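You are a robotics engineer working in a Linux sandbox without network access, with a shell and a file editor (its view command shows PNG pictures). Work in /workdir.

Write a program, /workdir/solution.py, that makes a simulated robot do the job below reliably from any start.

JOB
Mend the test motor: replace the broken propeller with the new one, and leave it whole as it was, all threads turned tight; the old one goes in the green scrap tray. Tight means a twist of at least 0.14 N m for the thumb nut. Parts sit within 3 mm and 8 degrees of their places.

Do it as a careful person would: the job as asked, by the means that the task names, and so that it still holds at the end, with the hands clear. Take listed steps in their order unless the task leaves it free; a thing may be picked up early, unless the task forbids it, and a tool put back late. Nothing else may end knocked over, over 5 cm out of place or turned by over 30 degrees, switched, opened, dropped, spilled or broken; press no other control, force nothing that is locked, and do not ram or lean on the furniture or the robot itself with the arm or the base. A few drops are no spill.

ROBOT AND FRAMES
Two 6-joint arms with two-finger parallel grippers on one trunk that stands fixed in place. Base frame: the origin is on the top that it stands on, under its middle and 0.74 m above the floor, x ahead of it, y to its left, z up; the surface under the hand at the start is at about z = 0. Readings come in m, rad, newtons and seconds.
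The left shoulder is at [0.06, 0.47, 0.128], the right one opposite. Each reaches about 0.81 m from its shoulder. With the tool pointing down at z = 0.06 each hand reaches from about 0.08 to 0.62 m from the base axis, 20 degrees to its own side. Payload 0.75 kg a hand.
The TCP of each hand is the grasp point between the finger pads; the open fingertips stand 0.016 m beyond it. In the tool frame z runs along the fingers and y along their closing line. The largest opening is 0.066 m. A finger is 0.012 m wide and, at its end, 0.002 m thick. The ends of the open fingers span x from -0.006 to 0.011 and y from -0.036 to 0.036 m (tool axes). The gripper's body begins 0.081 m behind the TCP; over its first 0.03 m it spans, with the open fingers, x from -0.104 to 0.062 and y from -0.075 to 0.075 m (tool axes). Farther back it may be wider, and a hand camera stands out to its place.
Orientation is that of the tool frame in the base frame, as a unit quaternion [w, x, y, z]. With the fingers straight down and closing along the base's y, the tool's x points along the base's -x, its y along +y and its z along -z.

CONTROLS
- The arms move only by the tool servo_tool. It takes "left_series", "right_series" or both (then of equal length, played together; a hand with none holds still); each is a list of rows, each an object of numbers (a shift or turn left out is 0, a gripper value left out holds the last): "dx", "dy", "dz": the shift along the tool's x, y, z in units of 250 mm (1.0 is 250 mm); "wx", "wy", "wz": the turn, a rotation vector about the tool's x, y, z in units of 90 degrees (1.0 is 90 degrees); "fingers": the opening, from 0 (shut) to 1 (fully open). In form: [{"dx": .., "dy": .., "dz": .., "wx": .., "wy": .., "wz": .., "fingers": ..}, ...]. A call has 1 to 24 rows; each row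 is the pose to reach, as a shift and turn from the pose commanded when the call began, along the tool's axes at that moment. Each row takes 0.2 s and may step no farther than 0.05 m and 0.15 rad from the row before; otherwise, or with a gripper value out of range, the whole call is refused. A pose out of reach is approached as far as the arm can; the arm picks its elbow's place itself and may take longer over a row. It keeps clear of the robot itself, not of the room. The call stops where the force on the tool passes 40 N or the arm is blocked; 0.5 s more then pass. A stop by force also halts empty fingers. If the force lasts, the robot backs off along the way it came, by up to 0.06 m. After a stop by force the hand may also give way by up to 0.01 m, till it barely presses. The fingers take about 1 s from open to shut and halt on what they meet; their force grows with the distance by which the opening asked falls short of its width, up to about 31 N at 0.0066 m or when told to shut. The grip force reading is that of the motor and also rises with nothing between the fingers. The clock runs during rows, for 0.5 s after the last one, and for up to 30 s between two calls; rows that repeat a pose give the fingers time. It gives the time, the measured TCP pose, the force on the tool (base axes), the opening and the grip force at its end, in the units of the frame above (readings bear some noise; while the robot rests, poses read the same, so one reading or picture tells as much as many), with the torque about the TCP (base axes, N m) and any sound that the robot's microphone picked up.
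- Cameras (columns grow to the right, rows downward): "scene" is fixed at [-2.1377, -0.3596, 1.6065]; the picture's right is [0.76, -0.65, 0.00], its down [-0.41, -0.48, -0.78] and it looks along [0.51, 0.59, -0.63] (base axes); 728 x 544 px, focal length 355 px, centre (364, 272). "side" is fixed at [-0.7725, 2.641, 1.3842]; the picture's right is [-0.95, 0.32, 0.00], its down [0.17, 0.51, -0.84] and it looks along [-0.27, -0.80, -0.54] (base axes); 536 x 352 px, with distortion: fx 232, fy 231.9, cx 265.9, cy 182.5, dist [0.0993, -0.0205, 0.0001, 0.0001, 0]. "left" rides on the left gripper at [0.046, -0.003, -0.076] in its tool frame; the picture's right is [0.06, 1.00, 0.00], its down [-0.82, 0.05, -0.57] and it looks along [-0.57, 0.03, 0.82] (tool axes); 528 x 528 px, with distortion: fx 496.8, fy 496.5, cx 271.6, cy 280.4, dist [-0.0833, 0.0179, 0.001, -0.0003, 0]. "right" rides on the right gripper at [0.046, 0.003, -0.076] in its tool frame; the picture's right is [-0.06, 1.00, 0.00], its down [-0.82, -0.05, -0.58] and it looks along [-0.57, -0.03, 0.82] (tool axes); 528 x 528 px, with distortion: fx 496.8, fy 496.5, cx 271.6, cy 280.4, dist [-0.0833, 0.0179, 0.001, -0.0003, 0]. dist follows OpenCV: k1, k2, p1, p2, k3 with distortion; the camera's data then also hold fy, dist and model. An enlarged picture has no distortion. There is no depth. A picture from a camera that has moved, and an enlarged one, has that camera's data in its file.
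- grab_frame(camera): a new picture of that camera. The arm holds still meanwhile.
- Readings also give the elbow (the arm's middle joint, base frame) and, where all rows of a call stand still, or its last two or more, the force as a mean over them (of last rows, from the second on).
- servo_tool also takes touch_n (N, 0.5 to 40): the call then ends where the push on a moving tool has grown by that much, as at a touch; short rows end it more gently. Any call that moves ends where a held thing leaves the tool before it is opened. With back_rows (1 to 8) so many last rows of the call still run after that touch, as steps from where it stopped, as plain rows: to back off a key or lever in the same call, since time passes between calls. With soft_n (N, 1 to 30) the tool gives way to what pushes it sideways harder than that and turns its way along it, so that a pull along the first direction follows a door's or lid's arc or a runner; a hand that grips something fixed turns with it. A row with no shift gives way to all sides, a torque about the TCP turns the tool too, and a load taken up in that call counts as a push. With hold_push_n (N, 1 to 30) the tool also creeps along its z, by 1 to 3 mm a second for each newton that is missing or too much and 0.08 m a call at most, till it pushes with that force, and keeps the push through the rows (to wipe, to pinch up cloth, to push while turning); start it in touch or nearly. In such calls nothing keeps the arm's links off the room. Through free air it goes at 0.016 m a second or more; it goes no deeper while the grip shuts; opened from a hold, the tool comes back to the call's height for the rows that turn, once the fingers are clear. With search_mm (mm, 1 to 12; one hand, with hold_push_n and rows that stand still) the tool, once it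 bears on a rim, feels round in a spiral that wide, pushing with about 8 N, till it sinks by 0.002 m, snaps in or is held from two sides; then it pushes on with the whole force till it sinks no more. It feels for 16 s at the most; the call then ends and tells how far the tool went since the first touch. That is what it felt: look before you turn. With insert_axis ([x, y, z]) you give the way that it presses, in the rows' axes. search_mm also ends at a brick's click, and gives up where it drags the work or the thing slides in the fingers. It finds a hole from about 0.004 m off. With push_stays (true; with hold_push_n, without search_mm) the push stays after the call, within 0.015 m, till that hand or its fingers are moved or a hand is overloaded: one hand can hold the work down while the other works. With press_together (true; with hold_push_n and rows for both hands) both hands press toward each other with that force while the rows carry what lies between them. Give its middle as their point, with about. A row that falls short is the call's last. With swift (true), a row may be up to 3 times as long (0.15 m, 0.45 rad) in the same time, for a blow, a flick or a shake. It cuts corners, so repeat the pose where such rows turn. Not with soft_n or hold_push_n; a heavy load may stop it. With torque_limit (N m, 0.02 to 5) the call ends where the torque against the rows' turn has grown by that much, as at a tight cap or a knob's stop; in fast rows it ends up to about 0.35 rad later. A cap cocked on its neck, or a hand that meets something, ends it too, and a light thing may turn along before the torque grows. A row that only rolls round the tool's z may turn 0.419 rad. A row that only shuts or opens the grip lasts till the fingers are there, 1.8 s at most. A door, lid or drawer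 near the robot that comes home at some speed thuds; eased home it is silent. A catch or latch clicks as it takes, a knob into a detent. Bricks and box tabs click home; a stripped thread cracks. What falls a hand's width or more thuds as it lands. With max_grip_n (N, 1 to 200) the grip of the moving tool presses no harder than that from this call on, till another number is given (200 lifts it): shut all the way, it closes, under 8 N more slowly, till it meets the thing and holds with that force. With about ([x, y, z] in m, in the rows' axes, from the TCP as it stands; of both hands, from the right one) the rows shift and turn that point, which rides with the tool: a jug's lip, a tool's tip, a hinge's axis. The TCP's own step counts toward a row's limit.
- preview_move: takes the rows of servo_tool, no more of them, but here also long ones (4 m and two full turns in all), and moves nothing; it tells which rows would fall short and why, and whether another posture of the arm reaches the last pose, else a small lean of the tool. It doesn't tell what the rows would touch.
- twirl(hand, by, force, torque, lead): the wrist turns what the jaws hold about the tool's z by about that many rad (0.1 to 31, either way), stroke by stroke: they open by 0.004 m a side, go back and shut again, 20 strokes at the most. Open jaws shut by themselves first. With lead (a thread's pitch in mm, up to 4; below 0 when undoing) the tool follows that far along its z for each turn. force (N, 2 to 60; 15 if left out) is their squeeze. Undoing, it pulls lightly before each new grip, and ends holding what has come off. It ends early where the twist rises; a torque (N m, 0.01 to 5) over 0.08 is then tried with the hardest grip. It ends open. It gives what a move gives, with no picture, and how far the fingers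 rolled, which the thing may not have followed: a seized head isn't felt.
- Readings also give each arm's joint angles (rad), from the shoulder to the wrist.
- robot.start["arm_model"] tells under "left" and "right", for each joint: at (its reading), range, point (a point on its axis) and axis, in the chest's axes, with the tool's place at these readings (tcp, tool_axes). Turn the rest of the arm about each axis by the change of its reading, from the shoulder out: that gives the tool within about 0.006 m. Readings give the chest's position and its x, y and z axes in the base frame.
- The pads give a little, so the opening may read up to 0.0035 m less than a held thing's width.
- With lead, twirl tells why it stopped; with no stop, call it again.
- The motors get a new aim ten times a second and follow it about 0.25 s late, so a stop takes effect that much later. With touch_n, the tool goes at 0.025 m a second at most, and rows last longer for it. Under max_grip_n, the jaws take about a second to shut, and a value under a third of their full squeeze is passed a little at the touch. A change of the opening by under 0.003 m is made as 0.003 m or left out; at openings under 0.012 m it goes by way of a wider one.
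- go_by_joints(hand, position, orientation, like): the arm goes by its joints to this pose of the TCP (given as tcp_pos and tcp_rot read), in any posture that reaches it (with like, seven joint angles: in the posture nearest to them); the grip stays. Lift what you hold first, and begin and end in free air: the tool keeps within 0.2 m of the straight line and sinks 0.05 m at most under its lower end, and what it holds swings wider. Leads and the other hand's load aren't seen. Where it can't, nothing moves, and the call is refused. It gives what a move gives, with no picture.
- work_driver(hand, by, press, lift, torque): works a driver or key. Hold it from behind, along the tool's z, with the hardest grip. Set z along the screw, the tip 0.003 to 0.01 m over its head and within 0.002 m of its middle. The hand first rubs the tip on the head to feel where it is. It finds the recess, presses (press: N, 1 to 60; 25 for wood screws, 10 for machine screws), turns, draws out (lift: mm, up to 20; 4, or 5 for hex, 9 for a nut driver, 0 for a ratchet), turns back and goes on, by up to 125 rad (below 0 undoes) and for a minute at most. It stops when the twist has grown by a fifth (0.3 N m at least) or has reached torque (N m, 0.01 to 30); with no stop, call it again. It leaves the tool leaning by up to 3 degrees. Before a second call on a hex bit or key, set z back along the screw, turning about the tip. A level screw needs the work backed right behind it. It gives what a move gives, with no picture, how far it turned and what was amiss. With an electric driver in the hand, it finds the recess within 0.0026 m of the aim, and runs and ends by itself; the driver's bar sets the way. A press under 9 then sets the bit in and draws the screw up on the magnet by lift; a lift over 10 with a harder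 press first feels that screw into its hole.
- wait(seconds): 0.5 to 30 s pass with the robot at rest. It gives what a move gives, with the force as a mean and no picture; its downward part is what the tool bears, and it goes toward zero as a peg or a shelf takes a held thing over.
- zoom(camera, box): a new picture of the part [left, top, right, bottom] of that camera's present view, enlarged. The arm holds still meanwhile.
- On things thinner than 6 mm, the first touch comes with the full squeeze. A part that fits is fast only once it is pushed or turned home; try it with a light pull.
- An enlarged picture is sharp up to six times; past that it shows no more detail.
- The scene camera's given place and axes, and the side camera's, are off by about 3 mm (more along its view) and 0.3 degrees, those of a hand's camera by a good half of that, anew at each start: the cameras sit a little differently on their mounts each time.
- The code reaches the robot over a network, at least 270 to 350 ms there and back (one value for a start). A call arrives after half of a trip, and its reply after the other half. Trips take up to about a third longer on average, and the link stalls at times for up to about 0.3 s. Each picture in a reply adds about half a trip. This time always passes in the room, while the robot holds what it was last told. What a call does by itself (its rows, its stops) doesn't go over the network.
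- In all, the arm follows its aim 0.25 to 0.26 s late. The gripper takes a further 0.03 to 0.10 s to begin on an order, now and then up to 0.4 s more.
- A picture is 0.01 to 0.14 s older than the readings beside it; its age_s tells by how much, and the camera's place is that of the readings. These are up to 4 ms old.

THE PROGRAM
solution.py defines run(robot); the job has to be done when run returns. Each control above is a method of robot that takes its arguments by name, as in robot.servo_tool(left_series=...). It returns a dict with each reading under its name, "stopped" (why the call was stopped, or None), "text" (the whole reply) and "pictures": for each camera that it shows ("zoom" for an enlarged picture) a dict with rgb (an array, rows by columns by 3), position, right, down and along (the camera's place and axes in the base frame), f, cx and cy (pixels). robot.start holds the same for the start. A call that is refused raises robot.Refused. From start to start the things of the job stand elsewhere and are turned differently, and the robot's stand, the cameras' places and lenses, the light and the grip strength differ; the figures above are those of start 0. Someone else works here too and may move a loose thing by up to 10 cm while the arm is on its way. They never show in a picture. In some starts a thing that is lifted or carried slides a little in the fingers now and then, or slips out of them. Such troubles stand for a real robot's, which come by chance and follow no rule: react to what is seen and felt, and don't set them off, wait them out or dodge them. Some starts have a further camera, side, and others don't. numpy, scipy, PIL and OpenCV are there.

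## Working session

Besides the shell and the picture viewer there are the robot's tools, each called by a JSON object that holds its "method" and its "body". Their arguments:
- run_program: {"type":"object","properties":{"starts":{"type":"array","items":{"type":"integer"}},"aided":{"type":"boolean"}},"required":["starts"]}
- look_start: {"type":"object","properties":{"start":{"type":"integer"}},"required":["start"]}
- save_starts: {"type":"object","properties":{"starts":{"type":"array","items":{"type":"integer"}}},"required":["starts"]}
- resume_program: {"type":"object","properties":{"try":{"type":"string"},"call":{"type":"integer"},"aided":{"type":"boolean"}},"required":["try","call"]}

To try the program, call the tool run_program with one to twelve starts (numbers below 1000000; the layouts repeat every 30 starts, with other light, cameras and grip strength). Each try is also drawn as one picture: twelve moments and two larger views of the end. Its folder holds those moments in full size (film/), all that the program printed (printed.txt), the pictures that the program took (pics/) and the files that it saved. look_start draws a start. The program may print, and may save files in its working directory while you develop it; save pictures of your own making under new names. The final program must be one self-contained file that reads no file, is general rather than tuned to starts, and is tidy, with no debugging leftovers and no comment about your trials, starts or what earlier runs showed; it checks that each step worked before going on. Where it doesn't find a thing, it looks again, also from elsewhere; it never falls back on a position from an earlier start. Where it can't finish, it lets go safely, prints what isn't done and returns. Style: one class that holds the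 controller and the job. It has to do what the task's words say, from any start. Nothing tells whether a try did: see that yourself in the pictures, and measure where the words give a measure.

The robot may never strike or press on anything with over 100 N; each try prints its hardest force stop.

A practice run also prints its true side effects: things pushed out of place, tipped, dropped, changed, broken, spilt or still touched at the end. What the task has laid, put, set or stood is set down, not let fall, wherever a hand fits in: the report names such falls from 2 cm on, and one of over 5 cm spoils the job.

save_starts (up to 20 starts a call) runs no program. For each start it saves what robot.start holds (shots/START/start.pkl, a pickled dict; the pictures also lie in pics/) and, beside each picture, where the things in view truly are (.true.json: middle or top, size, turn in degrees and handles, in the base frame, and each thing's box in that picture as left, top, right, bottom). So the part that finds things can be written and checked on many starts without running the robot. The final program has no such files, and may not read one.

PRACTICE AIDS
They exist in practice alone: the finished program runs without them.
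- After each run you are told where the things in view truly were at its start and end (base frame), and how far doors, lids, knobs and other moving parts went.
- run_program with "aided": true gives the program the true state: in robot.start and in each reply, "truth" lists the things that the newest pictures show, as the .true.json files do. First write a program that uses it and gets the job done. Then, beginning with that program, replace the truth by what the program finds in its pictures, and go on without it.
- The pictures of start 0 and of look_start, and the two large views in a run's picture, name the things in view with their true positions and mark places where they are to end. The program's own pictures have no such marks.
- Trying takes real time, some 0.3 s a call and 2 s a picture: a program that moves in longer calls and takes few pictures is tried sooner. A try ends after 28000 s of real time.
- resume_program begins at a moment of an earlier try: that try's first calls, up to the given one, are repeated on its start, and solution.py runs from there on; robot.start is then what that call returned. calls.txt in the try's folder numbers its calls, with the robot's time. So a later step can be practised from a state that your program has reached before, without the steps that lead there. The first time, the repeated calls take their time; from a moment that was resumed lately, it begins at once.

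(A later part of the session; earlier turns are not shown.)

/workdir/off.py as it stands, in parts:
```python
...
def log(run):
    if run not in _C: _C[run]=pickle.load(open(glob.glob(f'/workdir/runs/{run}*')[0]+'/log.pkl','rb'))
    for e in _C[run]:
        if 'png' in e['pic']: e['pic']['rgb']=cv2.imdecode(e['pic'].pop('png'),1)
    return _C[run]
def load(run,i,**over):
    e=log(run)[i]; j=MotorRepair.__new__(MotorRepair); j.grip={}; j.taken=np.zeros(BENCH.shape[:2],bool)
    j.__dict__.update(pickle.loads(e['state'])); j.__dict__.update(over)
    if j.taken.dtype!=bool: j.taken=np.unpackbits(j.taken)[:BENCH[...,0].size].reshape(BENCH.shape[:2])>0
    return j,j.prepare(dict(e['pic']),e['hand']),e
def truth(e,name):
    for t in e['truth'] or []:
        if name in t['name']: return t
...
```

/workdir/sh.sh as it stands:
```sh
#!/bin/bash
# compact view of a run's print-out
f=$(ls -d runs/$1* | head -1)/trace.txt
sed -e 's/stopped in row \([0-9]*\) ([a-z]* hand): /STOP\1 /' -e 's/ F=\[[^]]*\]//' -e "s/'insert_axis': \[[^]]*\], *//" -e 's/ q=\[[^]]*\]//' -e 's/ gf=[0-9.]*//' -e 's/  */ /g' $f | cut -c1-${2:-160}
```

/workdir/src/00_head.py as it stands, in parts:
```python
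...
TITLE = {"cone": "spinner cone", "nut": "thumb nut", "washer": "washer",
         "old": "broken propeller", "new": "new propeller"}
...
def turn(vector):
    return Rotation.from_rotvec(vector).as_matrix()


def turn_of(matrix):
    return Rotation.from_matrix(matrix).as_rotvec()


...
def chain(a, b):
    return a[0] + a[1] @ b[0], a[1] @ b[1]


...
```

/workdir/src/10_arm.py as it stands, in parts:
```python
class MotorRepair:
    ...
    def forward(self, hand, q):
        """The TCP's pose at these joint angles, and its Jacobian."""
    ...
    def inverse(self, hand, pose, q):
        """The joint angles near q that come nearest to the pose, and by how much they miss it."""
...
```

```bash
cd /workdir; ls runs/031_start7; ./sh.sh 031_start7 200 | head -70
```

```text
calls.txt
film
film.png
log.pkl
pics
printed.txt
rec.pkl
solution.py
trace.txt
#1 [4] servo l14 p=[217.6 322.3 269.7] r=[-0.8 -0.1 0.2] Tz=0.09 gap=66.0 j7=0.749 
#2 [6] servo r5 p=[238.9 -90.7 247.2] r=[-0.5 0.2 0.1] Tz=0.08 gap=66.0 j7=1.129 
#3 look 0
 mount right 66 [ 46.7 2.17 -74.01]
 find_stand [ 0.38 -0.05 0. ] 203 215
#4 [10] servo r6 p=[-203.3 31. 219.9] r=[-0. -0.2 0. ] Tz=0.05 gap=66.0 j7=1.292 
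#5 look 1
#6 [14] servo r10 p=[-223.2 -160.2 220.3] r=[ 0.8 -0.4 -0. ] Tz=-0.06 gap=66.0 j7=1.168 
#7 look 2
#8 [17] servo r6 p=[-130.9 -200.2 199.7] r=[-0.2 0.2 -0. ] Tz=-0.03 gap=66.0 j7=0.834 
#9 look 3
 fit_part new 70 78
#10 [21] servo r10 p=[-49.3 2.6 192.9] r=[-0.3 0.2 -0.5] Tz=0.08 gap=66.0 j7=0.993 
#11 look 4
 track 169 174 [ 1.74 -1.3 -0.82 -0.04 0.38 0.08]
 fit_part cone 64 64
 ON SHAFT cone (array([ -0.04, 0.01, 129.1 ]), array([-0.01, -0.05, 0. ]))
#12 [24] servo r6 p=[ 3. -1.5 162.2] r=[-0.3 0.6 0.6] Tz=-0.06 gap=62.9 j7=0.895 
#13 look 5
 track 122 129 [-0.76 -0.21 -1.04 -0.07 -0.2 0.06]
#14 [26] servo r2 p=[ 2.6 1.3 147.5] r=[-0.1 -0.3 -0. ] Tz=0.06 gap=62.9 j7=0.911 
#15 look 6
 track 131 140 [-0.11 0.23 0.09 -0.01 -0.01 -0.09]
#16 [28] servo r2 p=[ 0.2 -1.1 147.8] r=[-0.9 0.3 -0.1] Tz=-0.08 gap=62.9 j7=0.911 
#17 [29] servo r2 p=[ 3.3 0.4 148.1] r=[-0.4 -0.5 -0.1] Tz=-0.04 gap=62.9 j7=0.909 
#18 [32] servo r2 {'max_grip_n': 200} p=[ 2.6 0.5 150.1] r=[-0.2 -0.4 0.1] Tz=-0.05 gap=40.7 j7=0.906 heard: pop
#19 [34] servo r7 p=[ 3.3 1.8 193.1] r=[ 0.8 -1.1 0.1] Tz=-0.04 gap=40.7 j7=0.906 
#20 [37] servo r10 p=[-138.6 -24.6 186.7] r=[-0.7 0.2 0.1] Tz=0.05 gap=40.7 j7=1.119 
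#21 look 7
 fit_part cone 58 60
 grip True cone [ 2. -0.16 18.7 ] lean [ 7.03 -0.64] yaw -0.0
 TRUTH spinner cone [0.247, -0.065, 0.194] yaw -89.0 tilt 6 [0.166, 0.222]
#22 [40] servo r4 p=[-144.4 -23.5 79.6] r=[ 0.1 -0.2 -0.3] Tz=0.03 gap=40.7 j7=1.136 
#23 [42] servo r3 p=[-142.6 -19.3 45.4] r=[ 1.4 -1. -0.7] Tz=-0.89 gap=40.7 j7=1.15 
#24 [43] servo r1 p=[-142.3 -19.5 45.2] r=[ 1.2 -1.1 -0.7] Tz=-1.21 gap=40.7 j7=1.15 
Trouble: the right hand fell short of [ 0.25 -0.07 0.03].
#25 [46] servo r13 p=[-140.7 -20.3 161.9] r=[-2.8 2.1 0.9] Tz=-0.01 gap=40.7 j7=1.107 
#26 [48] servo r3 p=[-141.5 -19.8 190.3] r=[-0.5 0.3 -0.8] Tz=0.07 gap=40.7 j7=1.143 
#27 [50] servo r6 p=[-138.9 -22.6 191.4] r=[ 0.3 -0.4 0. ] Tz=-0.04 gap=40.7 j7=1.122 
#28 look 8
 fit_part cone 57 60
 grip True cone [ 1.99 -0.17 18.73] lean [ 7.24 -0.58] yaw -0.0
 TRUTH spinner cone [0.246, -0.063, 0.198] yaw -89.0 tilt 7 [0.17, 0.227]
#29 [53] servo r5 p=[-144.6 -23.2 82. ] r=[ 0.5 -0. -0.2] Tz=0.01 gap=40.7 j7=1.134 
#30 [55] servo r4 p=[-142.8 -18.9 46.2] r=[ 1.2 -0.9 -0.6] Tz=-0.88 gap=40.7 j7=1.148 
#31 [56] servo r1 p=[-142. -18.4 45.6] r=[ 1.2 -1.2 -0.6] Tz=-1.39 gap=40.7 j7=1.15 
Trouble: the right hand fell short of [ 0.25 -0.07 0.03].
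#32 [60] servo r13 p=[-141. -21.2 158.3] r=[-3.1 2.2 1. ] Tz=-0.03 gap=40.7 j7=1.105 
#33 [61] servo r3 p=[-141.1 -18.3 191. ] r=[-0.1 0.3 -0.8] Tz=0.07 gap=40.7 j7=1.143 
#34 [64] servo r6 p=[-138.6 -22.5 190.7] r=[ 0.2 -0. 0.3] Tz=-0.06 gap=40.7 j7=1.117 
#35 look 9
 fit_part cone 58 60
 grip True cone [ 1.97 -0.17 18.75] lean [ 7.46 -0.57] yaw -0.0
 TRUTH spinner cone [0.247, -0.063, 0.198] yaw -89.0 tilt 7 [0.17, 0.226]
#36 [66] servo r5 p=[-143.3 -21.9 82. ] r=[ 0.4 -0.4 -0.1] Tz=0.03 gap=40.7 j7=1.133 
#37 [68] servo r4 p=[-143.5 -19.1 46. ] r=[ 1.4 -0.7 -0.7] Tz=-0.78 gap=40.7 j7=1.148 
#38 [69] servo r1 p=[-142.5 -18.7 45.3] r=[ 1.5 -1. -0.7] Tz=-1.34 gap=40.7 j7=1.15 
Trouble: the right hand fell short of [ 0.25 -0.07 0.03].
#39 [73] servo r13 p=[-142. -20.2 160.9] r=[-3. 2. 0.9] Tz=-0.04 gap=40.7 j7=1.11 
#40 [74] servo r3 p=[-141.8 -20.1 188.8] r=[-0.4 0.1 -1.3] Tz=0.05 gap=40.7 j7=1.152 
#41 [77] servo r6 p=[-138.8 -21.3 191.3] r=[ 0.3 -0. 0.1] Tz=-0.04 gap=40.7 j7=1.119 
#42 look 10
 fit_part cone 58 60
 grip True cone [ 1.98 -0.18 18.82] lean [ 6.89 -0.49] yaw -0.0
 TRUTH spinner cone [0.246, -0.062, 0.198] yaw -89.0 tilt 7 [0.17, 0.227]
#43 [80] servo r5 p=[-141.9 -24.2 82.1] r=[ 0.1 -0.2 0.1] Tz=0.07 gap=40.7 j7=1.124 
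#44 [81] servo r4 p=[-144. -18.8 45.4] r=[ 1.3 -1. -1.2] Tz=-0.78 gap=40.7 j7=1.162 
#45 [82] servo r1 p=[-143.2 -18.4 45.4] r=[ 1.6 -1.2 -1.1] Tz=-1.69 gap=40.7 j7=1.159 
Trouble: the right hand fell short of [ 0.25 -0.07 0.03].
#46 [86] servo r13 p=[-141.9 -19.9 161.2] r=[-3.2 2.2 1.2] Tz=-0.02 gap=40.7 j7=1.105 
```

```bash
cd /workdir; cat off.py; cat showlog.py; cat runs/031_start7/printed.txt | tail -30
```

```text
"""offline helpers: rebuild a controller from a logged picture"""
import pickle,glob,importlib.util,numpy as np,cv2
src=''.join(open(f).read() for f in sorted(glob.glob('/workdir/src/[0-7]*.py')))
exec(compile(src,'sol','exec'),globals())
np.set_printoptions(precision=2,suppress=True,linewidth=200)
_C={}
def log(run):
    if run not in _C: _C[run]=pickle.load(open(glob.glob(f'/workdir/runs/{run}*')[0]+'/log.pkl','rb'))
    for e in _C[run]:
        if 'png' in e['pic']: e['pic']['rgb']=cv2.imdecode(e['pic'].pop('png'),1)
    return _C[run]
def load(run,i,**over):
    e=log(run)[i]; j=MotorRepair.__new__(MotorRepair); j.grip={}; j.taken=np.zeros(BENCH.shape[:2],bool)
    j.__dict__.update(pickle.loads(e['state'])); j.__dict__.update(over)
    if j.taken.dtype!=bool: j.taken=np.unpackbits(j.taken)[:BENCH[...,0].size].reshape(BENCH.shape[:2])>0
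    return j,j.prepare(dict(e['pic']),e['hand']),e
def truth(e,name):
    for t in e['truth'] or []:
        if name in t['name']: return t
def draw(v,sc=2,box=None,text=''):
    found,seen,w,miss,cover,px=v['fit']; im=np.clip(255*(v['smooth'][:,:,::-1]/230).clip(0,1)**.7,0,255).astype(np.uint8)
    im=cv2.resize(im,None,fx=sc,fy=sc,interpolation=cv2.INTER_CUBIC)
    for p,s,ww,m in zip(px,seen,w,miss):
        if s: cv2.circle(im,tuple(np.round((p+.5)*sc-.5).astype(int)),1,(0,255,0) if ww>0 and abs(m)<1.5 else (255,0,255),-1)
    if box:
        c=np.clip((px.mean(0)*sc).astype(int),box,528*sc-box).astype(int); im=im[c[1]-box:c[1]+box,c[0]-box:c[0]+box].copy()
    cv2.putText(im,text,(4,16),0,0.5,(0,255,255),1); return im
def tile(ims,cols,out='/workdir/v/a.png'):
    h=max(i.shape[0] for i in ims); w=max(i.shape[1] for i in ims); rows=(len(ims)+cols-1)//cols
    M=np.zeros((rows*h,cols*w,3),np.uint8)
    for k,i in enumerate(ims):
        r,c=divmod(k,cols); M[r*h:r*h+i.shape[0],c*w:c*w+i.shape[1]]=i
    cv2.imwrite(out,M)
import sys
from off import *
run=sys.argv[1]; cols=int(sys.argv[2]); sc=float(sys.argv[3]); L=log(run)
idx=[int(a) for a in sys.argv[4:]] or range(len(L)); ims=[]
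for i in idx:
    im=cv2.resize(L[i]['pic']['rgb'][:,:,::-1],None,fx=sc,fy=sc,interpolation=cv2.INTER_AREA if sc<1 else cv2.INTER_CUBIC).copy()
    cv2.putText(im,f"{i} #{L[i].get('tag','')}",(4,16),0,0.5,(0,255,255),1); ims.append(im)
tile(ims,cols)
Trouble: the right hand fell short of [ 0.25 -0.07  0.03].
Trouble: the right hand fell short of [ 0.25 -0.07  0.03].
Trouble: the right hand fell short of [ 0.25 -0.07  0.03].
Trouble: the right hand fell short of [ 0.25 -0.07  0.03].
Trouble: the right hand fell short of [ 0.25 -0.07  0.03].
Not done: taking off the spinner cone, taking off the thumb nut, taking off the washer, taking off the broken propeller, scrapping the broken propeller, fitting the new propeller, fitting the washer, fitting the thumb nut, fitting the spinner cone.
The hands are not clear: the right hand fell short of [ 0.25 -0.07  0.03].
```

View /workdir/runs/031_start7/film.png

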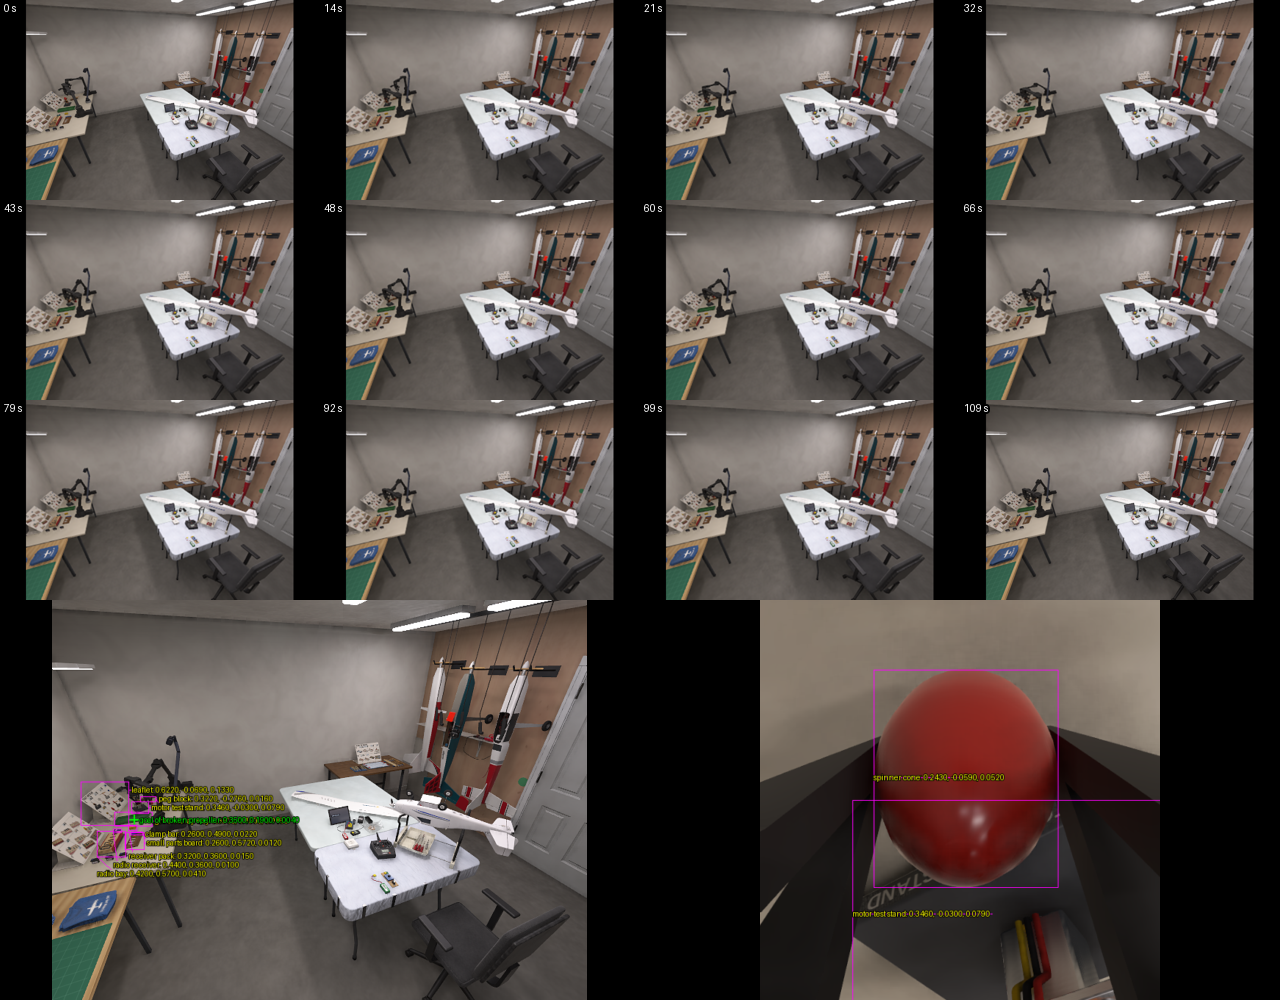

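```bash
cd /workdir; sed -n 20,34p runs/031_start7/trace.txt | cut -c1-260; python showlog.py 031_start7 4 0.6 0 1 2 3 4 6 7 8
```

```text
   track 122 129 [-0.76 -0.21 -1.04 -0.07 -0.2   0.06]
#14 [26] servo r2  p=[  2.6   1.3 147.5] r=[-0.1 -0.3 -0. ] F=[8.9, 9.0, 2.2] q=[ 895  763  662   17 1748] Tz=0.06 gap=62.9 gf=0.1 j7=0.911 
#15 look 6
   track 131 140 [-0.11  0.23  0.09 -0.01 -0.01 -0.09]
#16 [28] servo r2  p=[  0.2  -1.1 147.8] r=[-0.9  0.3 -0.1] F=[-0.8, -1.2, -2.5] q=[ 896  763  661   17 1766] Tz=-0.08 gap=62.9 gf=0.0 j7=0.911 
#17 [29] servo r2  p=[  3.3   0.4 148.1] r=[-0.4 -0.5 -0.1] F=[1.7, 1.8, -0.6] q=[ 896  764  658   10 1753] Tz=-0.04 gap=62.9 gf=0.1 j7=0.909 
#18 [32] servo r2 {'max_grip_n': 200} p=[  2.6   0.5 150.1] r=[-0.2 -0.4  0.1] F=[-0.6, -0.8, -0.1] q=[ 895  761  657   14 1755] Tz=-0.05 gap=40.7 gf=33.2 j7=0.906 heard: pop
#19 [34] servo r7  p=[  3.3   1.8 193.1] r=[ 0.8 -1.1  0.1] F=[-2.2, -3.6, -1.1] q=[ 895  868  304   14 1980] Tz=-0.04 gap=40.7 gf=33.1 j7=0.906 
#20 [37] servo r10  p=[-138.6  -24.6  186.7] r=[-0.7  0.2  0.1] F=[3.9, 6.8, 2.4] q=[1106  322 1272   19 1593] Tz=0.05 gap=40.7 gf=33.1 j7=1.119 
#21 look 7
   fit_part cone 58 60
   grip True cone [ 2.   -0.16 18.7 ] lean [ 7.03 -0.64] yaw -0.0
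   TRUTH spinner cone [0.247, -0.065, 0.194] yaw -89.0 tilt 6 [0.166, 0.222]
#22 [40] servo r4  p=[-144.4  -23.5   79.6] r=[ 0.1 -0.2 -0.3] F=[0.1, -1.0, 1.5] q=[1118  376 1555   21 1241] Tz=0.03 gap=40.7 gf=33.2 j7=1.136 
#23 [42] servo r3  p=[-142.6  -19.3   45.4] r=[ 1.4 -1.  -0.7] F=[-5.4, -6.6, 14.7] q=[1120  419 1610   17 1117] Tz=-0.89 gap=40.7 gf=32.7 j7=1.15 
```

View /workdir/v/a.png

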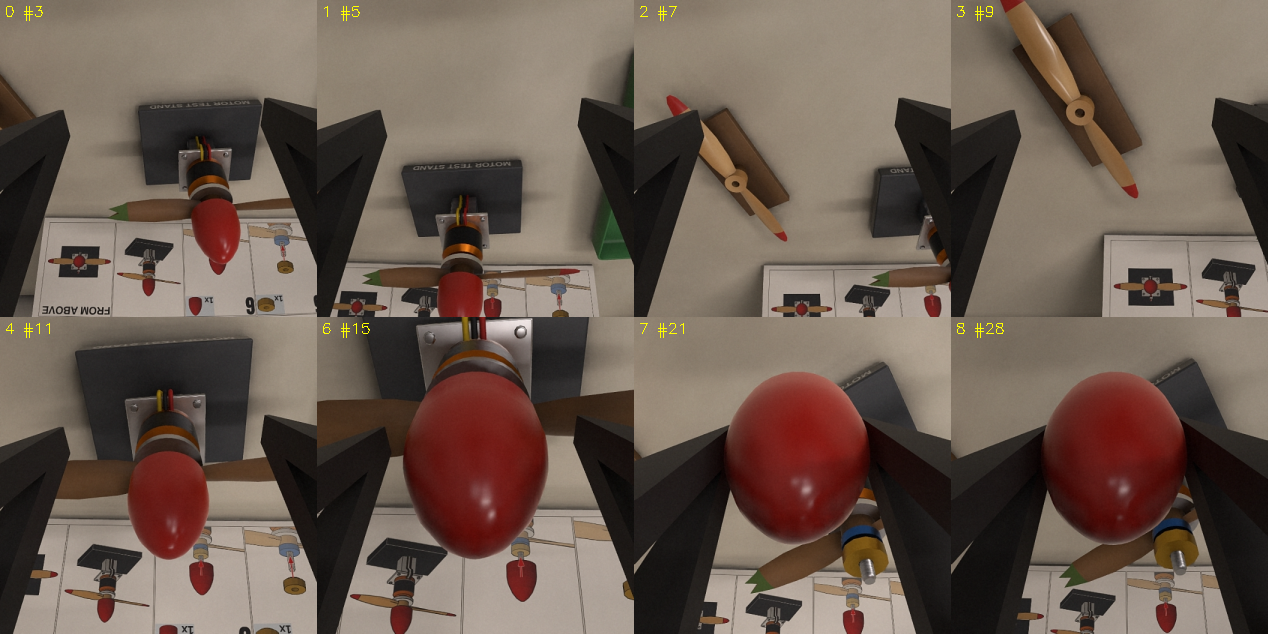

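```bash
cd /workdir; ./sh.sh 031_start6 200 | sed -n 14,42p; echo; grep -n -E "TRUTH motor|track|Trouble" runs/031_start2/trace.txt | awk '{ if ($0 ~ /track/) { gsub(/[\[\]]/," "); if ($5*$5+$6*$6>9) print } else print }' | head -20
```

```text
#11 look 4
 track 170 174 [ 1.52 -0.24 -1.04 -0.06 0.38 -0.06]
 fit_part cone 64 64
 ON SHAFT cone (array([ -0.03, 0.01, 129.1 ]), array([ 0.02, -0.06, 0. ]))
#12 [23] servo r6 p=[ 2.8 1.2 157.8] r=[-0.7 0.8 0.4] Tz=-0.05 gap=62.9 j7=0.977 
#13 look 5
 track 121 127 [-0.3 -0.39 -0.8 -0.02 -0.21 0.1 ]
#14 [25] servo r2 p=[ 2.6 0.1 150. ] r=[ 0.2 -0.2 0. ] Tz=0.05 gap=62.9 j7=0.986 
#15 look 6
 track 123 134 [-0.14 0.36 0.1 -0.04 0. -0.21]
#16 [26] servo r2 p=[ 2.2 -0.5 150.3] r=[ 0.2 -0.1 -0.2] Tz=-0.08 gap=62.9 j7=0.984 
#17 [28] servo r2 p=[ 2.3 -0.5 150.5] r=[ 0.2 -0.1 -0.2] Tz=-0.05 gap=62.9 j7=0.984 
#18 [29] servo r2 p=[ 3. 0.7 146. ] r=[ 0.5 -0.2 0.3] Tz=-0.05 gap=62.9 j7=0.976 
#19 [31] servo r2 {'max_grip_n': 200} p=[ 2.2 0.2 146.1] r=[ 0.4 -0.1 0.3] Tz=0.07 gap=40.8 j7=0.976 
#20 [34] servo r8 p=[ 2.8 0.9 192.2] r=[ 0.9 -0.5 0.4] Tz=-0.04 gap=40.8 j7=0.976 heard: pop
#21 [37] servo r10 p=[-138.4 -17. 187.5] r=[-0.4 -0.4 -0. ] Tz=0.03 gap=40.8 j7=1.208 
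#22 look 7
 fit_part cone 60 64
 grip True cone [ 1.92 -0.28 17.39] lean [1.39 0.34] yaw 0.0
 TRUTH spinner cone [0.249, -0.057, 0.196] yaw -90.0 tilt 1 [0.17, 0.222]
#23 [39] servo r4 p=[-142. -16.8 80.8] r=[-0. -0.1 -0.3] Tz=0.06 gap=40.8 j7=1.216 
#24 [41] servo r4 p=[-143.7 -17.6 31.1] r=[ 0.2 0.2 -0.1] Tz=-0.02 gap=40.8 j7=1.21 
#25 [43] servo r8 {'touch_n': 6} p=[-144.5 -18.7 21.4] r=[-0.2 0.4 -0.2] Tz=-0.02 gap=40.8 j7=1.211 STOP4 the force on the tool changed by as much as was asked; the commanded pose now lies on the row'
#26 [44] servo r2 p=[-144.7 -18. 21.6] r=[ 0.1 0.4 -0.2] Tz=-0.07 gap=62.9 j7=1.211 
#27 [46] servo r4 p=[-143.9 -17.7 82.4] r=[ 0.1 0.2 -0.2] Tz=0.03 gap=62.9 j7=1.213 
#28 [48] servo r9 p=[-48.9 -1.8 198.2] r=[ 0.3 0. -0.3] Tz=-0.02 gap=65.8 j7=1.061 
#29 look 8
 track 12 118 [-1.53 0.1 -1.95 -0.22 -0.36 -0.2 ]
#30 [51] servo r6 p=[-80.6 1.8 191.2] r=[-0.1 -0.2 0.3] Tz=0.05 gap=65.8 j7=1.11 

58:   track 54 63  -5.8   4.17 -0.01 -0.04  0.07  3.54 
103:   track 115 118   1.81 -4.17  0.98  0.05  0.79  0.05 
108:   track 48 52  -2.24  4.49 -0.63 -0.29 -0.8  -0.06 
130:   track 116 118   1.67 -3.72  1.02  0.16  0.77  0.05 
135:   track 42 42  -1.88  3.4  -0.46 -0.12 -0.75 -0.01 
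213:   track 39 39   0.24 -4.37  0.17  0.17  0.09  0.03 
235:   TRUTH motor test stand [0.394, -0.044, 0.079] yaw -94.0 tilt 0 [0.0, 0.157]
260:   track 46 47   0.04  4.84 -0.05 -0.3  -0.15 -0.   
290:   track 115 118   1.78 -4.02  0.65  0.16  0.66 -0.02 
296:   TRUTH motor test stand [0.394, -0.045, 0.079] yaw -94.0 tilt 0 [0.0, 0.157]
320:   track 61 66  -0.32  3.24 -0.03 -0.19 -0.31 -0.31 
370:   track 69 72  -2.97  2.99 -0.03  0.02 -0.09  1.78 
416:   track 116 120  -0.1  -4.78 -0.    0.03  0.21  0.15 
423:   TRUTH motor test stand [0.397, -0.048, 0.079] yaw -98.0 tilt 0 [0.0, 0.157]
447:   track 36 48   1.15  4.63  0.75 -0.07  0.51 -0.3  
467:   track 172 176  -0.71 -3.13  2.1  -0.25  0.01 -0.64 
472:   TRUTH motor test stand [0.397, -0.048, 0.079] yaw -98.0 tilt 0 [0.0, 0.157]
```

```bash
cd /workdir; cat > st.py <<'E'
import sys
from off import *
for run in sys.argv[1:]:
    last=None
    for i,e in enumerate(log(run)):
        t=truth(e,'test stand')
        if t:
            k=(tuple(t['centre']),t.get('yaw'))
            if k!=last: print(run,i,e['tag'],k); last=k
E
python st.py 031_start2 031_start6 031_start13 031_start11 031_start12 031_start9 031_start10 031_start5 031_start4
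```

```text
031_start2 0 3 ((0.39, -0.04, 0.079), -90.0)
031_start2 13 40 ((0.393, -0.044, 0.079), -94.0)
031_start2 15 48 ((0.394, -0.044, 0.079), -94.0)
031_start2 49 192 ((0.394, -0.045, 0.079), -94.0)
031_start2 60 252 ((0.396, -0.047, 0.079), -96.0)
031_start2 61 259 ((0.397, -0.048, 0.079), -98.0)
031_start6 0 3 ((0.39, -0.04, 0.079), -90.0)
031_start6 7 22 ((0.363, -0.026, 0.079), -67.0)
031_start13 0 3 ((0.39, -0.04, 0.079), -90.0)
031_start13 12 38 ((0.392, -0.042, 0.079), -92.0)
031_start11 0 3 ((0.34, -0.09, 0.079), -90.0)
031_start12 0 3 ((0.39, -0.04, 0.079), -90.0)
031_start12 52 207 ((0.39, -0.041, 0.079), -90.0)
031_start9 0 3 ((0.39, -0.04, 0.079), -90.0)
031_start10 0 3 ((0.39, -0.04, 0.079), -90.0)
031_start10 15 53 ((0.391, -0.041, 0.079), -91.0)
031_start10 60 241 ((0.39, -0.04, 0.079), -90.0)
031_start5 0 3 ((0.39, -0.04, 0.079), -90.0)
031_start4 0 3 ((0.39, -0.04, 0.079), -90.0)
031_start4 12 43 ((0.391, -0.041, 0.079), -91.0)
```

```bash
cd /workdir; cat > rows.py <<'E'
import sys
from off import *
run=sys.argv[1]; R=pickle.load(open(glob.glob(f'runs/{run}')[0]+'/rec.pkl','rb'))
j,_,_=load(run,5)
for n in map(int,sys.argv[2:]):
    k=[i for i,r in enumerate(R) if r['n']==n][0]; r=R[k]; h=r['hand']
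    print('call',n,'q0',r.get('q0'),'play0',r.get('play0',0)*1000,'play1',r.get('play1',0)*1000,'F',r['F'],r['stopped'])
    b=j.forward(h,r['q0']+r['play0'])[0] if 'q0' in r else R[k-1]['pose']
    p0=j.forward(h,r['q0'])[0] if 'q0' in r else b
    q=r.get('q0',R[k-1]['q'])
    for row in r['args'][h+'_series']:
        s=np.array([row.get(x,0) for x in ('dx','dy','dz')])*.25; w=np.array([row.get(x,0) for x in('wx','wy','wz')])*np.pi/2
        p=chain(b,(s,turn(w))); q,m=j.inverse(h,p,q)
        print('  ',(p[0]-p0[0])*1000,np.degrees(turn_of(p[1]@p0[1].T)),np.round(q*1000))
    print('  end',(j.forward(h,r['q'])[0][0]-p0[0])*1000, np.round(r['q']*1000))
E
python rows.py 031_start6 20 21; python rows.py 031_start7 19 20; grep -E "^#(20|21) " runs/031_start6/trace.txt; sed -n 20,22p runs/031_start6/calls.txt | cut -c1-300
```

```text
call 20 q0 [0.89 0.74 0.7  0.04 1.72 0.98] play0 [-4.5 -9.   7.   1.5 -2.  -5. ] play1 [-4.5  9.  -7.   1.5  2.  -5. ] F [-4.6, -5.5, -1.1] None
   [ 2.27 -0.64  2.47] [-0.12  0.2   0.09] [ 884.  756.  670.   39. 1740.  972.]
   [ 2.3  -0.65  7.73] [-0.12  0.2   0.13] [ 884.  762.  642.   39. 1763.  972.]
   [ 2.34 -0.67 12.98] [-0.13  0.19  0.18] [ 884.  770.  610.   39. 1787.  972.]
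   [ 2.38 -0.69 18.24] [-0.13  0.18  0.23] [ 884.  779.  575.   39. 1813.  972.]
   [ 2.42 -0.72 23.49] [-0.14  0.17  0.28] [ 884.  790.  536.   39. 1841.  972.]
   [ 2.47 -0.77 28.74] [-0.15  0.16  0.34] [ 884.  804.  492.   39. 1871.  972.]
   [ 2.53 -0.82 33.99] [-0.16  0.14  0.41] [ 884.  823.  438.   39. 1906.  972.]
   [ 2.6  -0.91 39.22] [-0.18  0.11  0.49] [ 884.  849.  368.   39. 1949.  973.]
  end [ 1.   0.5 46.1] [ 888.  841.  360.   38. 1950.  976.]
call 21 q0 [0.89 0.84 0.36 0.04 1.95 0.98] play0 [-4.5  9.  -7.   1.5  2.  -5. ] play1 [ 4.5  -9.    7.   -1.21 -2.    5.  ] F [2.4, 6.7, 0.5] None
   [-1.15  1.85 -7.89] [-1.16  0.52  0.59] [ 894.  884.  304.   32. 1985.  971.]
   [-20.05  -1.72   0.03] [-0.81  0.31 -0.25] [ 917.  718.  591.   33. 1855. 1005.]
   [-37.7   -4.19   2.14] [-0.85  0.34 -0.4 ] [ 941.  634.  736.   33. 1795. 1030.]
   [-55.31  -6.67   1.75] [-0.9   0.35 -0.54] [ 967.  565.  857.   33. 1742. 1056.]
   [-72.87  -9.15   1.38] [-0.96  0.36 -0.66] [ 993.  507.  957.   33. 1701. 1083.]
   [-90.39 -11.65   1.01] [-1.02  0.37 -0.76] [1021.  456. 1042.   33. 1667. 1111.]
   [-107.89  -14.15    0.64] [-1.08  0.36 -0.86] [1050.  410. 1117.   33. 1638. 1141.]
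   [-125.36  -16.66    0.28] [-1.15  0.36 -0.95] [1080.  368. 1184.   33. 1613. 1172.]
   [-142.82  -19.18   -0.07] [-1.22  0.35 -1.03] [1112.  329. 1244.   33. 1591. 1205.]
   [-142.81  -19.18   -0.07] [-1.22  0.34 -1.03] [1112.  329. 1244.   33. 1591. 1205.]
  end [-141.7  -18.2   -4.6] [1114.  339. 1243.   24. 1588. 1207.]
call 19 q0 [0.9  0.76 0.66 0.01 1.76 0.91] play0 [ 4.5 -9.   7.  -1.5 -2.  -5. ] play1 [ 4.5  9.  -7.  -1.5  2.  -5. ] F [-2.2, -3.6, -1.1] None
   [-1.11  2.01  2.62] [-0.23  0.08  0.56] [ 900.  777.  619.   12. 1781.  901.]
   [-1.08  2.01  8.06] [-0.23  0.07  0.59] [ 900.  785.  584.   12. 1807.  901.]
   [-1.04  2.01 13.5 ] [-0.23  0.07  0.62] [ 900.  796.  546.   12. 1835.  901.]
   [-1.01  2.   18.93] [-0.24  0.06  0.65] [ 900.  810.  502.   12. 1866.  900.]
   [-0.97  1.98 24.37] [-0.24  0.05  0.68] [ 900.  827.  449.   12. 1900.  900.]
   [-0.92  1.94 29.8 ] [-0.25  0.04  0.73] [ 900.  852.  382.   12. 1942.  900.]
   [-0.87  1.85 35.21] [-0.27  0.02  0.79] [ 900.  901.  267.   12. 2009.  899.]
  end [ 1.1  1.2 42.9] [ 895.  868.  304.   14. 1980.  906.]
call 20 q0 [0.9  0.87 0.3  0.01 1.98 0.91] play0 [ 4.5  9.  -7.  -1.5  2.  -5. ] play1 [ 4.5 -9.   7.   1.5 -2.   5. ] F [3.9, 6.8, 2.4] None
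   [  1.8   -1.19 -16.63] [-1.31  1.72  0.01] [ 888.  889.  324.   24. 1976.  902.]
   [-20.61  -2.37  -2.46] [-0.54  1.09 -0.15] [ 919.  723.  589.   24. 1859.  934.]
   [-38.4   -5.81   2.04] [-0.58  1.09 -0.22] [ 943.  636.  730.   24. 1804.  957.]
   [-56.15  -9.24   1.54] [-0.62  1.09 -0.3 ] [ 967.  562.  861.   24. 1748.  982.]
   [-73.85 -12.67   1.05] [-0.66  1.08 -0.36] [ 993.  500.  968.   24. 1703. 1008.]
   [-91.52 -16.1    0.57] [-0.71  1.07 -0.41] [1020.  445. 1059.   24. 1667. 1035.]
   [-109.15  -19.53    0.1 ] [-0.77  1.05 -0.46] [1049.  395. 1139.   24. 1636. 1063.]
   [-126.76  -22.97   -0.37] [-0.82  1.02 -0.5 ] [1078.  350. 1210.   24. 1610. 1093.]
   [-144.35  -26.41   -0.83] [-0.88  1.   -0.54] [1110.  309. 1274.   24. 1587. 1125.]
   [-144.35  -26.41   -0.83] [-0.88  1.   -0.54] [1110.  309. 1274.   24. 1587. 1125.]
  end [-141.9   -27.39   -6.  ] [1106.  322. 1272.   19. 1593. 1118.]
#20 [34] servo r8  p=[  2.8   0.9 192.2] r=[ 0.9 -0.5  0.4] F=[-4.6, -5.5, -1.1] q=[ 888  841  360   38 1950] Tz=-0.04 gap=40.8 gf=32.8 j7=0.976 heard: pop
#21 [37] servo r10  p=[-138.4  -17.   187.5] r=[-0.4 -0.4 -0. ] F=[2.4, 6.7, 0.5] q=[1114  339 1243   24 1588] Tz=0.03 gap=40.8 gf=33.4 j7=1.208 
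20 33.7 s servo_tool
21 36.7 s servo_tool
22 37.1 s grab_frame
```

```bash
cd /workdir; for s in 11 12 13; do echo == $s; n=$(grep -n -m1 "Trouble: the right hand met" runs/031_start$s/trace.txt | cut -d: -f1); sed -n "$((n-12)),$((n+8))p" runs/031_start$s/trace.txt | sed -e 's/ q=\[[^]]*\]//' -e 's/  */ /g' | cut -c1-330; done
```

```text
== 11
 fit_part new 36 42
 ON SHAFT new (array([ -0.15, 0.09, 114.07]), array([ -0.04, 0. , -87.36]))
 TRUTH new propeller [0.34, -0.09, 0.119] yaw -88.0 tilt 0 [0.113, 0.125]
 TRUTH spinner cone [0.183, -0.109, 0.026] yaw -90.0 tilt 0 [0.0, 0.052]
 TRUTH motor test stand [0.34, -0.09, 0.079] yaw -90.0 tilt 0 [0.0, 0.157]
#172 [403] servo r10 p=[-159.5 -162.4 203.9] r=[ 0.7 -0.3 -0.2] F=[2.3, 3.0, 1.3] Tz=0.06 gap=66.0 gf=0.1 j7=1.051 
#173 look 50
#174 [412] servo r10 p=[-158.7 -301.8 198.7] r=[ 0.4 -0.2 0.1] F=[1.8, 1.9, 2.0] Tz=-0.06 gap=66.0 gf=0.1 j7=0.529 
#175 look 51
#176 [417] servo r14 p=[-158.5 -22.3 196.1] r=[-1.3 0.3 -0. ] F=[-0.8, -5.0, -1.9] Tz=0.05 gap=66.0 gf=0.1 j7=1.236 
#177 look 52
#178 [422] servo r18 p=[-201.6 -208.4 194. ] r=[ 0. 0.1 -0.1] F=[-0.1, 0.0, -1.6] Tz=-0.04 gap=66.0 gf=0.0 j7=1.126 hardest press of base, trunk or arm so far: 43 N | stops so far: 1 | stopped in row 11 (right hand): the arm was blocked (upper arm on something outside); the commanded pose is now the measured one
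Trouble: the right hand met something on its way.
#179 [426] servo r13 p=[-50.7 2.5 196.9] r=[-0.3 0.3 0. ] F=[-3.7, -5.3, -1.7] Tz=-0.07 gap=66.0 gf=0.2 j7=1.019 hardest press of base, trunk or arm so far: 43 N | stops so far: 1
#180 look 53
 track 114 117 [ 0.63 -0.12 0.19 0.04 0.15 0.05]
 fit_part washer 8 71
 fit_part washer 6 61
 fit_part washer 5 60
 fit_part washer 5 62
 fit_part washer 5 56
== 12
 fit_part new 34 42
 ON SHAFT new (array([ 0.01, -0.31, 113.82]), array([ -0.03, -0. , -89.81]))
 TRUTH new propeller [0.39, -0.041, 0.119] yaw -91.0 tilt 0 [0.113, 0.125]
 TRUTH spinner cone [0.243, -0.06, 0.026] yaw -90.0 tilt 0 [0.0, 0.052]
 TRUTH motor test stand [0.39, -0.041, 0.079] yaw -90.0 tilt 0 [0.0, 0.157]
#242 [571] servo r14 p=[-203.2 -184.5 183.9] r=[ 0.6 -0.9 -0.3] F=[2.5, 3.1, 1.4] Tz=0.03 gap=66.0 gf=0.0 j7=1.079 
#243 look 55
#244 [581] servo r13 p=[-142.7 -323.3 198.2] r=[0.4 0.3 0.5] F=[-0.1, 0.2, -1.9] Tz=-0.04 gap=66.0 gf=0.1 j7=0.457 
#245 look 56
#246 [587] servo r16 p=[-197.8 -43.9 197.2] r=[-1.3 -0.1 -0.2] F=[-1.3, -5.1, -2.3] Tz=0.05 gap=66.0 gf=0.1 j7=1.218 
#247 look 57
#248 [592] servo r18 p=[-241. -200.4 195.4] r=[ 0.3 -0.3 -0.4] F=[0.3, 1.1, -2.3] Tz=-0.06 gap=66.0 gf=0.0 j7=1.185 hardest press of base, trunk or arm so far: 33 N | stops so far: 1 | stopped in row 10 (right hand): the arm was blocked (upper arm on something outside); the commanded pose is now the measured one
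Trouble: the right hand met something on its way.
#249 [596] servo r13 p=[-50.5 3.7 196.3] r=[-0. 0.7 0.1] F=[-5.0, -7.4, -3.1] Tz=-0.06 gap=66.0 gf=0.1 j7=0.953 hardest press of base, trunk or arm so far: 33 N | stops so far: 1
#250 look 58
 track 106 117 [-0.19 -0.11 0.39 0.01 0.13 0.03]
 fit_part washer 6 61
 fit_part washer 8 61
 fit_part washer 6 57
 fit_part washer 5 57
 fit_part washer 12 56
== 13
#177 [395] servo r10 p=[-217.5 -25.6 200.3] r=[ 0.4 -0.6 0.2] F=[2.5, 6.9, 0.8] Tz=0.06 gap=65.7 gf=0.1 j7=1.326 
#178 look 49
 fit_part nut 65 89
#179 [399] servo r10 p=[-207.6 -23.5 59.7] r=[ 0.1 -0.1 0.3] F=[-0.4, 1.7, 0.8] Tz=0.05 gap=47.7 gf=0.1 j7=1.302 
#180 look 50
 fit_part nut 86 87
#181 [402] servo r5 {'touch_n': 12} p=[-204.8 -26.2 21.5] r=[ 0.3 -0.2 -0.2] F=[-0.3, 1.3, 2.0] Tz=-0.02 gap=47.7 gf=0.0 j7=1.302 
#182 look 51
 fit_part nut 86 86
#183 [404] servo r2 p=[-204.6 -26. 18.4] r=[ 0.2 -0.1 -0.2] F=[-1.2, -0.6, 1.3] Tz=-0.05 gap=47.7 gf=0.1 j7=1.302 
#184 [405] servo r2 {'max_grip_n': 200} p=[-204.5 -28.9 17.2] r=[-0.2 0.2 -0. ] F=[-2.7, -2.7, 2.8] Tz=-0.05 gap=24.8 gf=32.8 j7=1.295 
#185 [407] servo r4 p=[-203.6 -26.8 46.2] r=[ 0.1 -0.1 0.2] F=[-0.1, -0.2, -2.2] Tz=0.0 gap=0.0 gf=23.0 j7=1.292 stopped in row 4 (right hand): the held thing left the tool; the commanded pose is now the measured one
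Trouble: the right hand met something on its way.
#186 [409] servo r2 p=[-203.4 -25.7 46.3] r=[ 0.5 -0.2 0.2] F=[1.0, 1.6, -0.3] Tz=-0.03 gap=16.0 gf=0.0 j7=1.292 
#187 [412] servo r12 p=[-204.6 -27.4 187.2] r=[-0.6 0.1 0.2] F=[0.3, 0.9, -2.6] Tz=-0.07 gap=16.0 gf=0.0 j7=1.292 
#188 [415] servo r10 p=[-48.6 1.1 194.5] r=[0.1 0.6 0.1] F=[-5.9, -7.7, -3.1] Tz=-0.1 gap=65.9 gf=0.1 j7=1.011 
#189 look 52
 track 114 117 [-0.02 0.22 -0.19 -0.01 0.01 -0.02]
 fit_part nut 5 64
 fit_part nut 5 64
 fit_part nut 7 66
```

```bash
cd /workdir; cat > tr.py <<'E'
import sys
from off import *
run=sys.argv[1]
for name in sys.argv[2:]:
    last=None
    for i,e in enumerate(log(run)):
        t=truth(e,name)
        if t:
            k=(tuple(t['centre']),t.get('yaw'),t.get('tilt'))
            if k!=last: print(run,t['name'],i,e['tag'],k); last=k
E
python tr.py 031_start11 washer nut | tail -40; python tr.py 031_start12 washer | tail -12;  python showlog.py 031_start11 3 0.7 50 51 52
```

```text
031_start11 prop washer 10 26 ((0.34, -0.09, 0.129), -90.0, 0)
031_start11 prop washer 26 87 ((0.125, -0.254, 0.18), 1.0, 1)
031_start11 thumb nut 10 26 ((0.34, -0.09, 0.138), -90.0, 0)
031_start11 thumb nut 15 47 ((0.34, -0.09, 0.14), -134.0, 0)
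031_start11 thumb nut 16 50 ((0.34, -0.09, 0.141), -176.0, 0)
031_start11 thumb nut 17 53 ((0.34, -0.09, 0.142), 142.0, 0)
031_start11 thumb nut 18 56 ((0.34, -0.09, 0.143), 102.0, 0)
031_start11 thumb nut 19 59 ((0.34, -0.09, 0.144), 62.0, 0)
031_start11 thumb nut 20 62 ((0.34, -0.09, 0.145), 21.0, 0)
031_start11 thumb nut 21 65 ((0.34, -0.09, 0.146), -20.0, 0)
031_start11 thumb nut 22 71 ((0.176, -0.204, 0.176), 87.0, 0)
031_start11 thumb nut 26 87 ((0.168, -0.203, 0.006), 87.0, 0)
031_start12 prop washer 7 23 ((0.39, -0.04, 0.129), -90.0, 0)
031_start12 prop washer 23 84 ((0.138, -0.223, 0.09), 0.0, 2)
```

View /workdir/v/a.png

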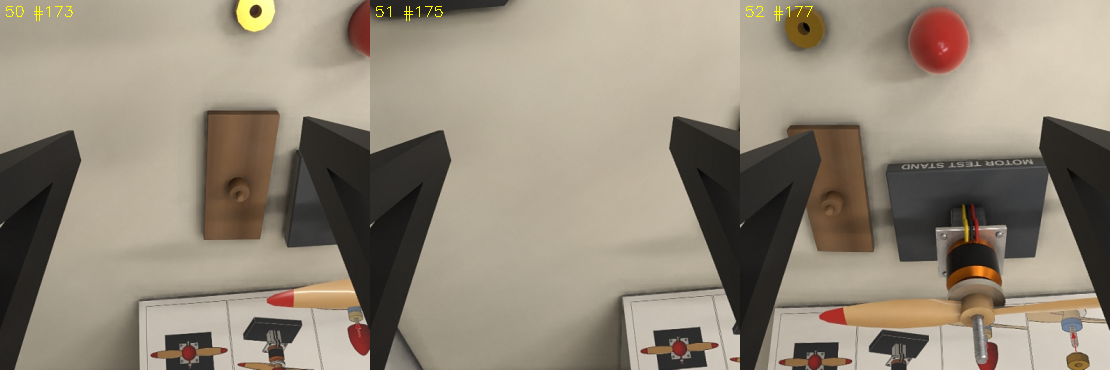

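```bash
cd /workdir; grep -E "^#178" runs/031_start11/trace.txt | cut -c1-150; grep -E "^#248" runs/031_start12/trace.txt | cut -c1-150; for s in 2 4 5 9 10 11 12 13; do python tr.py 031_start$s tray "peg block" | cut -c1-120; done; grep -n -B8 -m1 "Trouble" runs/031_start4/trace.txt | cut -c1-120;  grep -n -B12 -m1 "tray is nowhere" runs/031_start12/trace.txt | cut -c1-120
```

```text
#178 [422] servo r18  p=[-201.6 -208.4  194. ] r=[ 0.   0.1 -0.1] F=[-0.1, 0.0, -1.6] q=[1118 -584 2218   40 1507] Tz=-0.04 gap=66.0 gf=0.0 j7=1.126 h
#248 [592] servo r18  p=[-241.  -200.4  195.4] r=[ 0.3 -0.3 -0.4] F=[0.3, 1.1, -2.3] q=[1208 -392 2079   24 1432] Tz=-0.06 gap=66.0 gf=0.0 j7=1.185 ha
031_start2 green scrap tray 0 3 ((0.35, 0.19, 0.018), -90.0, 0)
031_start2 peg block 0 3 ((0.251, -0.186, 0.016), -16.0, 0)
031_start2 peg block 41 149 ((0.25, -0.188, 0.016), -16.0, 0)
031_start4 green scrap tray 0 3 ((0.35, 0.19, 0.018), -90.0, 0)
031_start4 peg block 0 3 ((0.436, -0.25, 0.016), -17.0, 0)
031_start4 peg block 40 146 ((0.435, -0.251, 0.016), -17.0, 0)
031_start5 green scrap tray 0 3 ((0.35, 0.19, 0.018), -90.0, 0)
031_start5 peg block 0 3 ((0.253, -0.251, 0.016), -2.0, 0)
031_start5 peg block 40 141 ((0.253, -0.252, 0.016), -2.0, 0)
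031_start9 green scrap tray 0 3 ((0.35, 0.19, 0.018), -90.0, 0)
031_start9 peg block 0 3 ((0.34, -0.258, 0.016), 3.0, 0)
031_start10 green scrap tray 0 3 ((0.35, 0.19, 0.018), -90.0, 0)
031_start10 peg block 0 3 ((0.374, -0.3, 0.016), 7.0, 0)
031_start10 peg block 40 156 ((0.373, -0.301, 0.016), 7.0, 0)
031_start11 green scrap tray 0 3 ((0.3, 0.14, 0.018), -90.0, 0)
031_start11 green scrap tray 42 144 ((0.3, 0.144, 0.018), -90.0, 0)
031_start11 peg block 0 3 ((0.317, -0.211, 0.016), -4.0, 0)
031_start11 peg block 47 158 ((0.316, -0.213, 0.016), -4.0, 0)
031_start12 green scrap tray 0 3 ((0.35, 0.19, 0.018), -90.0, 0)
031_start12 peg block 0 3 ((0.275, -0.222, 0.016), -13.0, 0)
031_start12 peg block 49 162 ((0.275, -0.223, 0.016), -13.0, 0)
031_start13 green scrap tray 0 3 ((0.35, 0.19, 0.018), -90.0, 0)
031_start13 peg block 0 3 ((0.336, -0.294, 0.016), -22.0, 0)
031_start13 peg block 40 141 ((0.335, -0.296, 0.016), -22.0, 0)
291-#197 look 51
292-   fit_part nut 17 66
293-#198 [462] servo r10  p=[-139.7  -25.8  198.7] r=[ 0.2  0.3 -0.2] F=[2.5, 6.3, 1.2] q=[1140  302 1268  -17 1566] Tz=
294-#199 look 52
295-#200 [467] servo r10  p=[-140.6 -165.8  203.4] r=[ 0.4 -0.3  0.5] F=[2.8, 4.6, 1.5] q=[ 964 -119 1794  -23 1452] Tz=
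296-#201 look 53
297-#202 [475] servo r15  p=[-168.4  113.7  135.9] r=[-0.5  0.2  0.1] F=[-1.6, -6.1, -1.3] q=[1291  973  306  -23 1868] 
298-#203 look 54
299:Trouble: the thumb nut is nowhere to be seen.
173-#123 [258] servo l6  p=[-238.5  231.2  259.6] r=[ 0.3  0.  -0.2] F=[-0.4, 3.8, -3.1] q=[1287 -178 1676 -108 1682] Tz
174-#124 look 35
175-   tray [0.35 0.19 0.  ] 0.0 552.0 601 192
176-#125 [262] servo l6  p=[-209.5  133.6  259.8] r=[ 0.4 -0.  -0.3] F=[-1.5, 5.6, -4.1] q=[1289  171 1263 -110 1748] Tz
177-#126 look 36
178-   tray [0.35 0.19 0.  ] 0.0 2870.0 3027 787
179-#127 [266] servo l10  p=[-129.3  331.8  258.8] r=[-0.8  0.2  0.3] F=[2.5, -2.3, 2.3] q=[ 760 -281 1777  -96 1670] Tz
180-#128 look 37
181-   tray [0.3  0.19 0.  ] -2.0 4939.2305 5041 0
182-#129 [271] servo l10  p=[-255.6  431.6  261.9] r=[-0.4 -0.5 -0.1] F=[1.1, -0.5, 1.5] q=[ 902 -808 2104 -110 1867] Tz
183-#130 look 38
184-   tray [0.35 0.24 0.  ] 15.999999999999996 585.4756 624 245
185:Trouble: the scrap tray is nowhere to be seen.
```

```bash
cd /workdir; cat > mv.py <<'E'
import sys
from off import *
# things that changed place while lying low (not in a hand)
for run in sys.argv[1:]:
    last={}
    for i,e in enumerate(log(run)):
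        held=[TITLE[h] for h in pickle.loads(e['state'])['held'].values() if h]
        for t in e['truth'] or []:
            n=t['name']; c=np.array(t['centre'])
            if any(h in n for h in held): last.pop(n,None); continue
            if n in last and np.hypot(*(c-last[n][0])[:2])>0.004 and abs(c[2]-last[n][0][2])<0.03: print(run,n,'look',last[n][1],last[n][0]*1000,'->',i,c*1000,t.get('yaw'),t.get('tilt'))
            last[n]=(c,i)
    _C=globals().get('_C'); import off; off._C.clear()
E
python mv.py 031_start2 031_start4 031_start5 031_start9 031_start10 031_start11 031_start12 031_start13 030_start0 030_start3; python tr.py 031_start4 nut | tail -3;  python showlog.py 031_start4 3 0.7 50 51 52
```

```text
031_start4 thumb nut 18 62 ((0.391, -0.04, 0.146), -7.0, 0)
031_start4 thumb nut 19 68 ((0.196, -0.067, 0.176), 97.0, 1)
031_start4 thumb nut 23 86 ((0.19, -0.07, 0.006), 98.0, 0)Traceback (most recent call last):
  File "/workdir/mv.py", line 9, in <module>
    n=t['name']; c=np.array(t['centre'])
                            ~^^^^^^^^^^
KeyError: 'centre'
```

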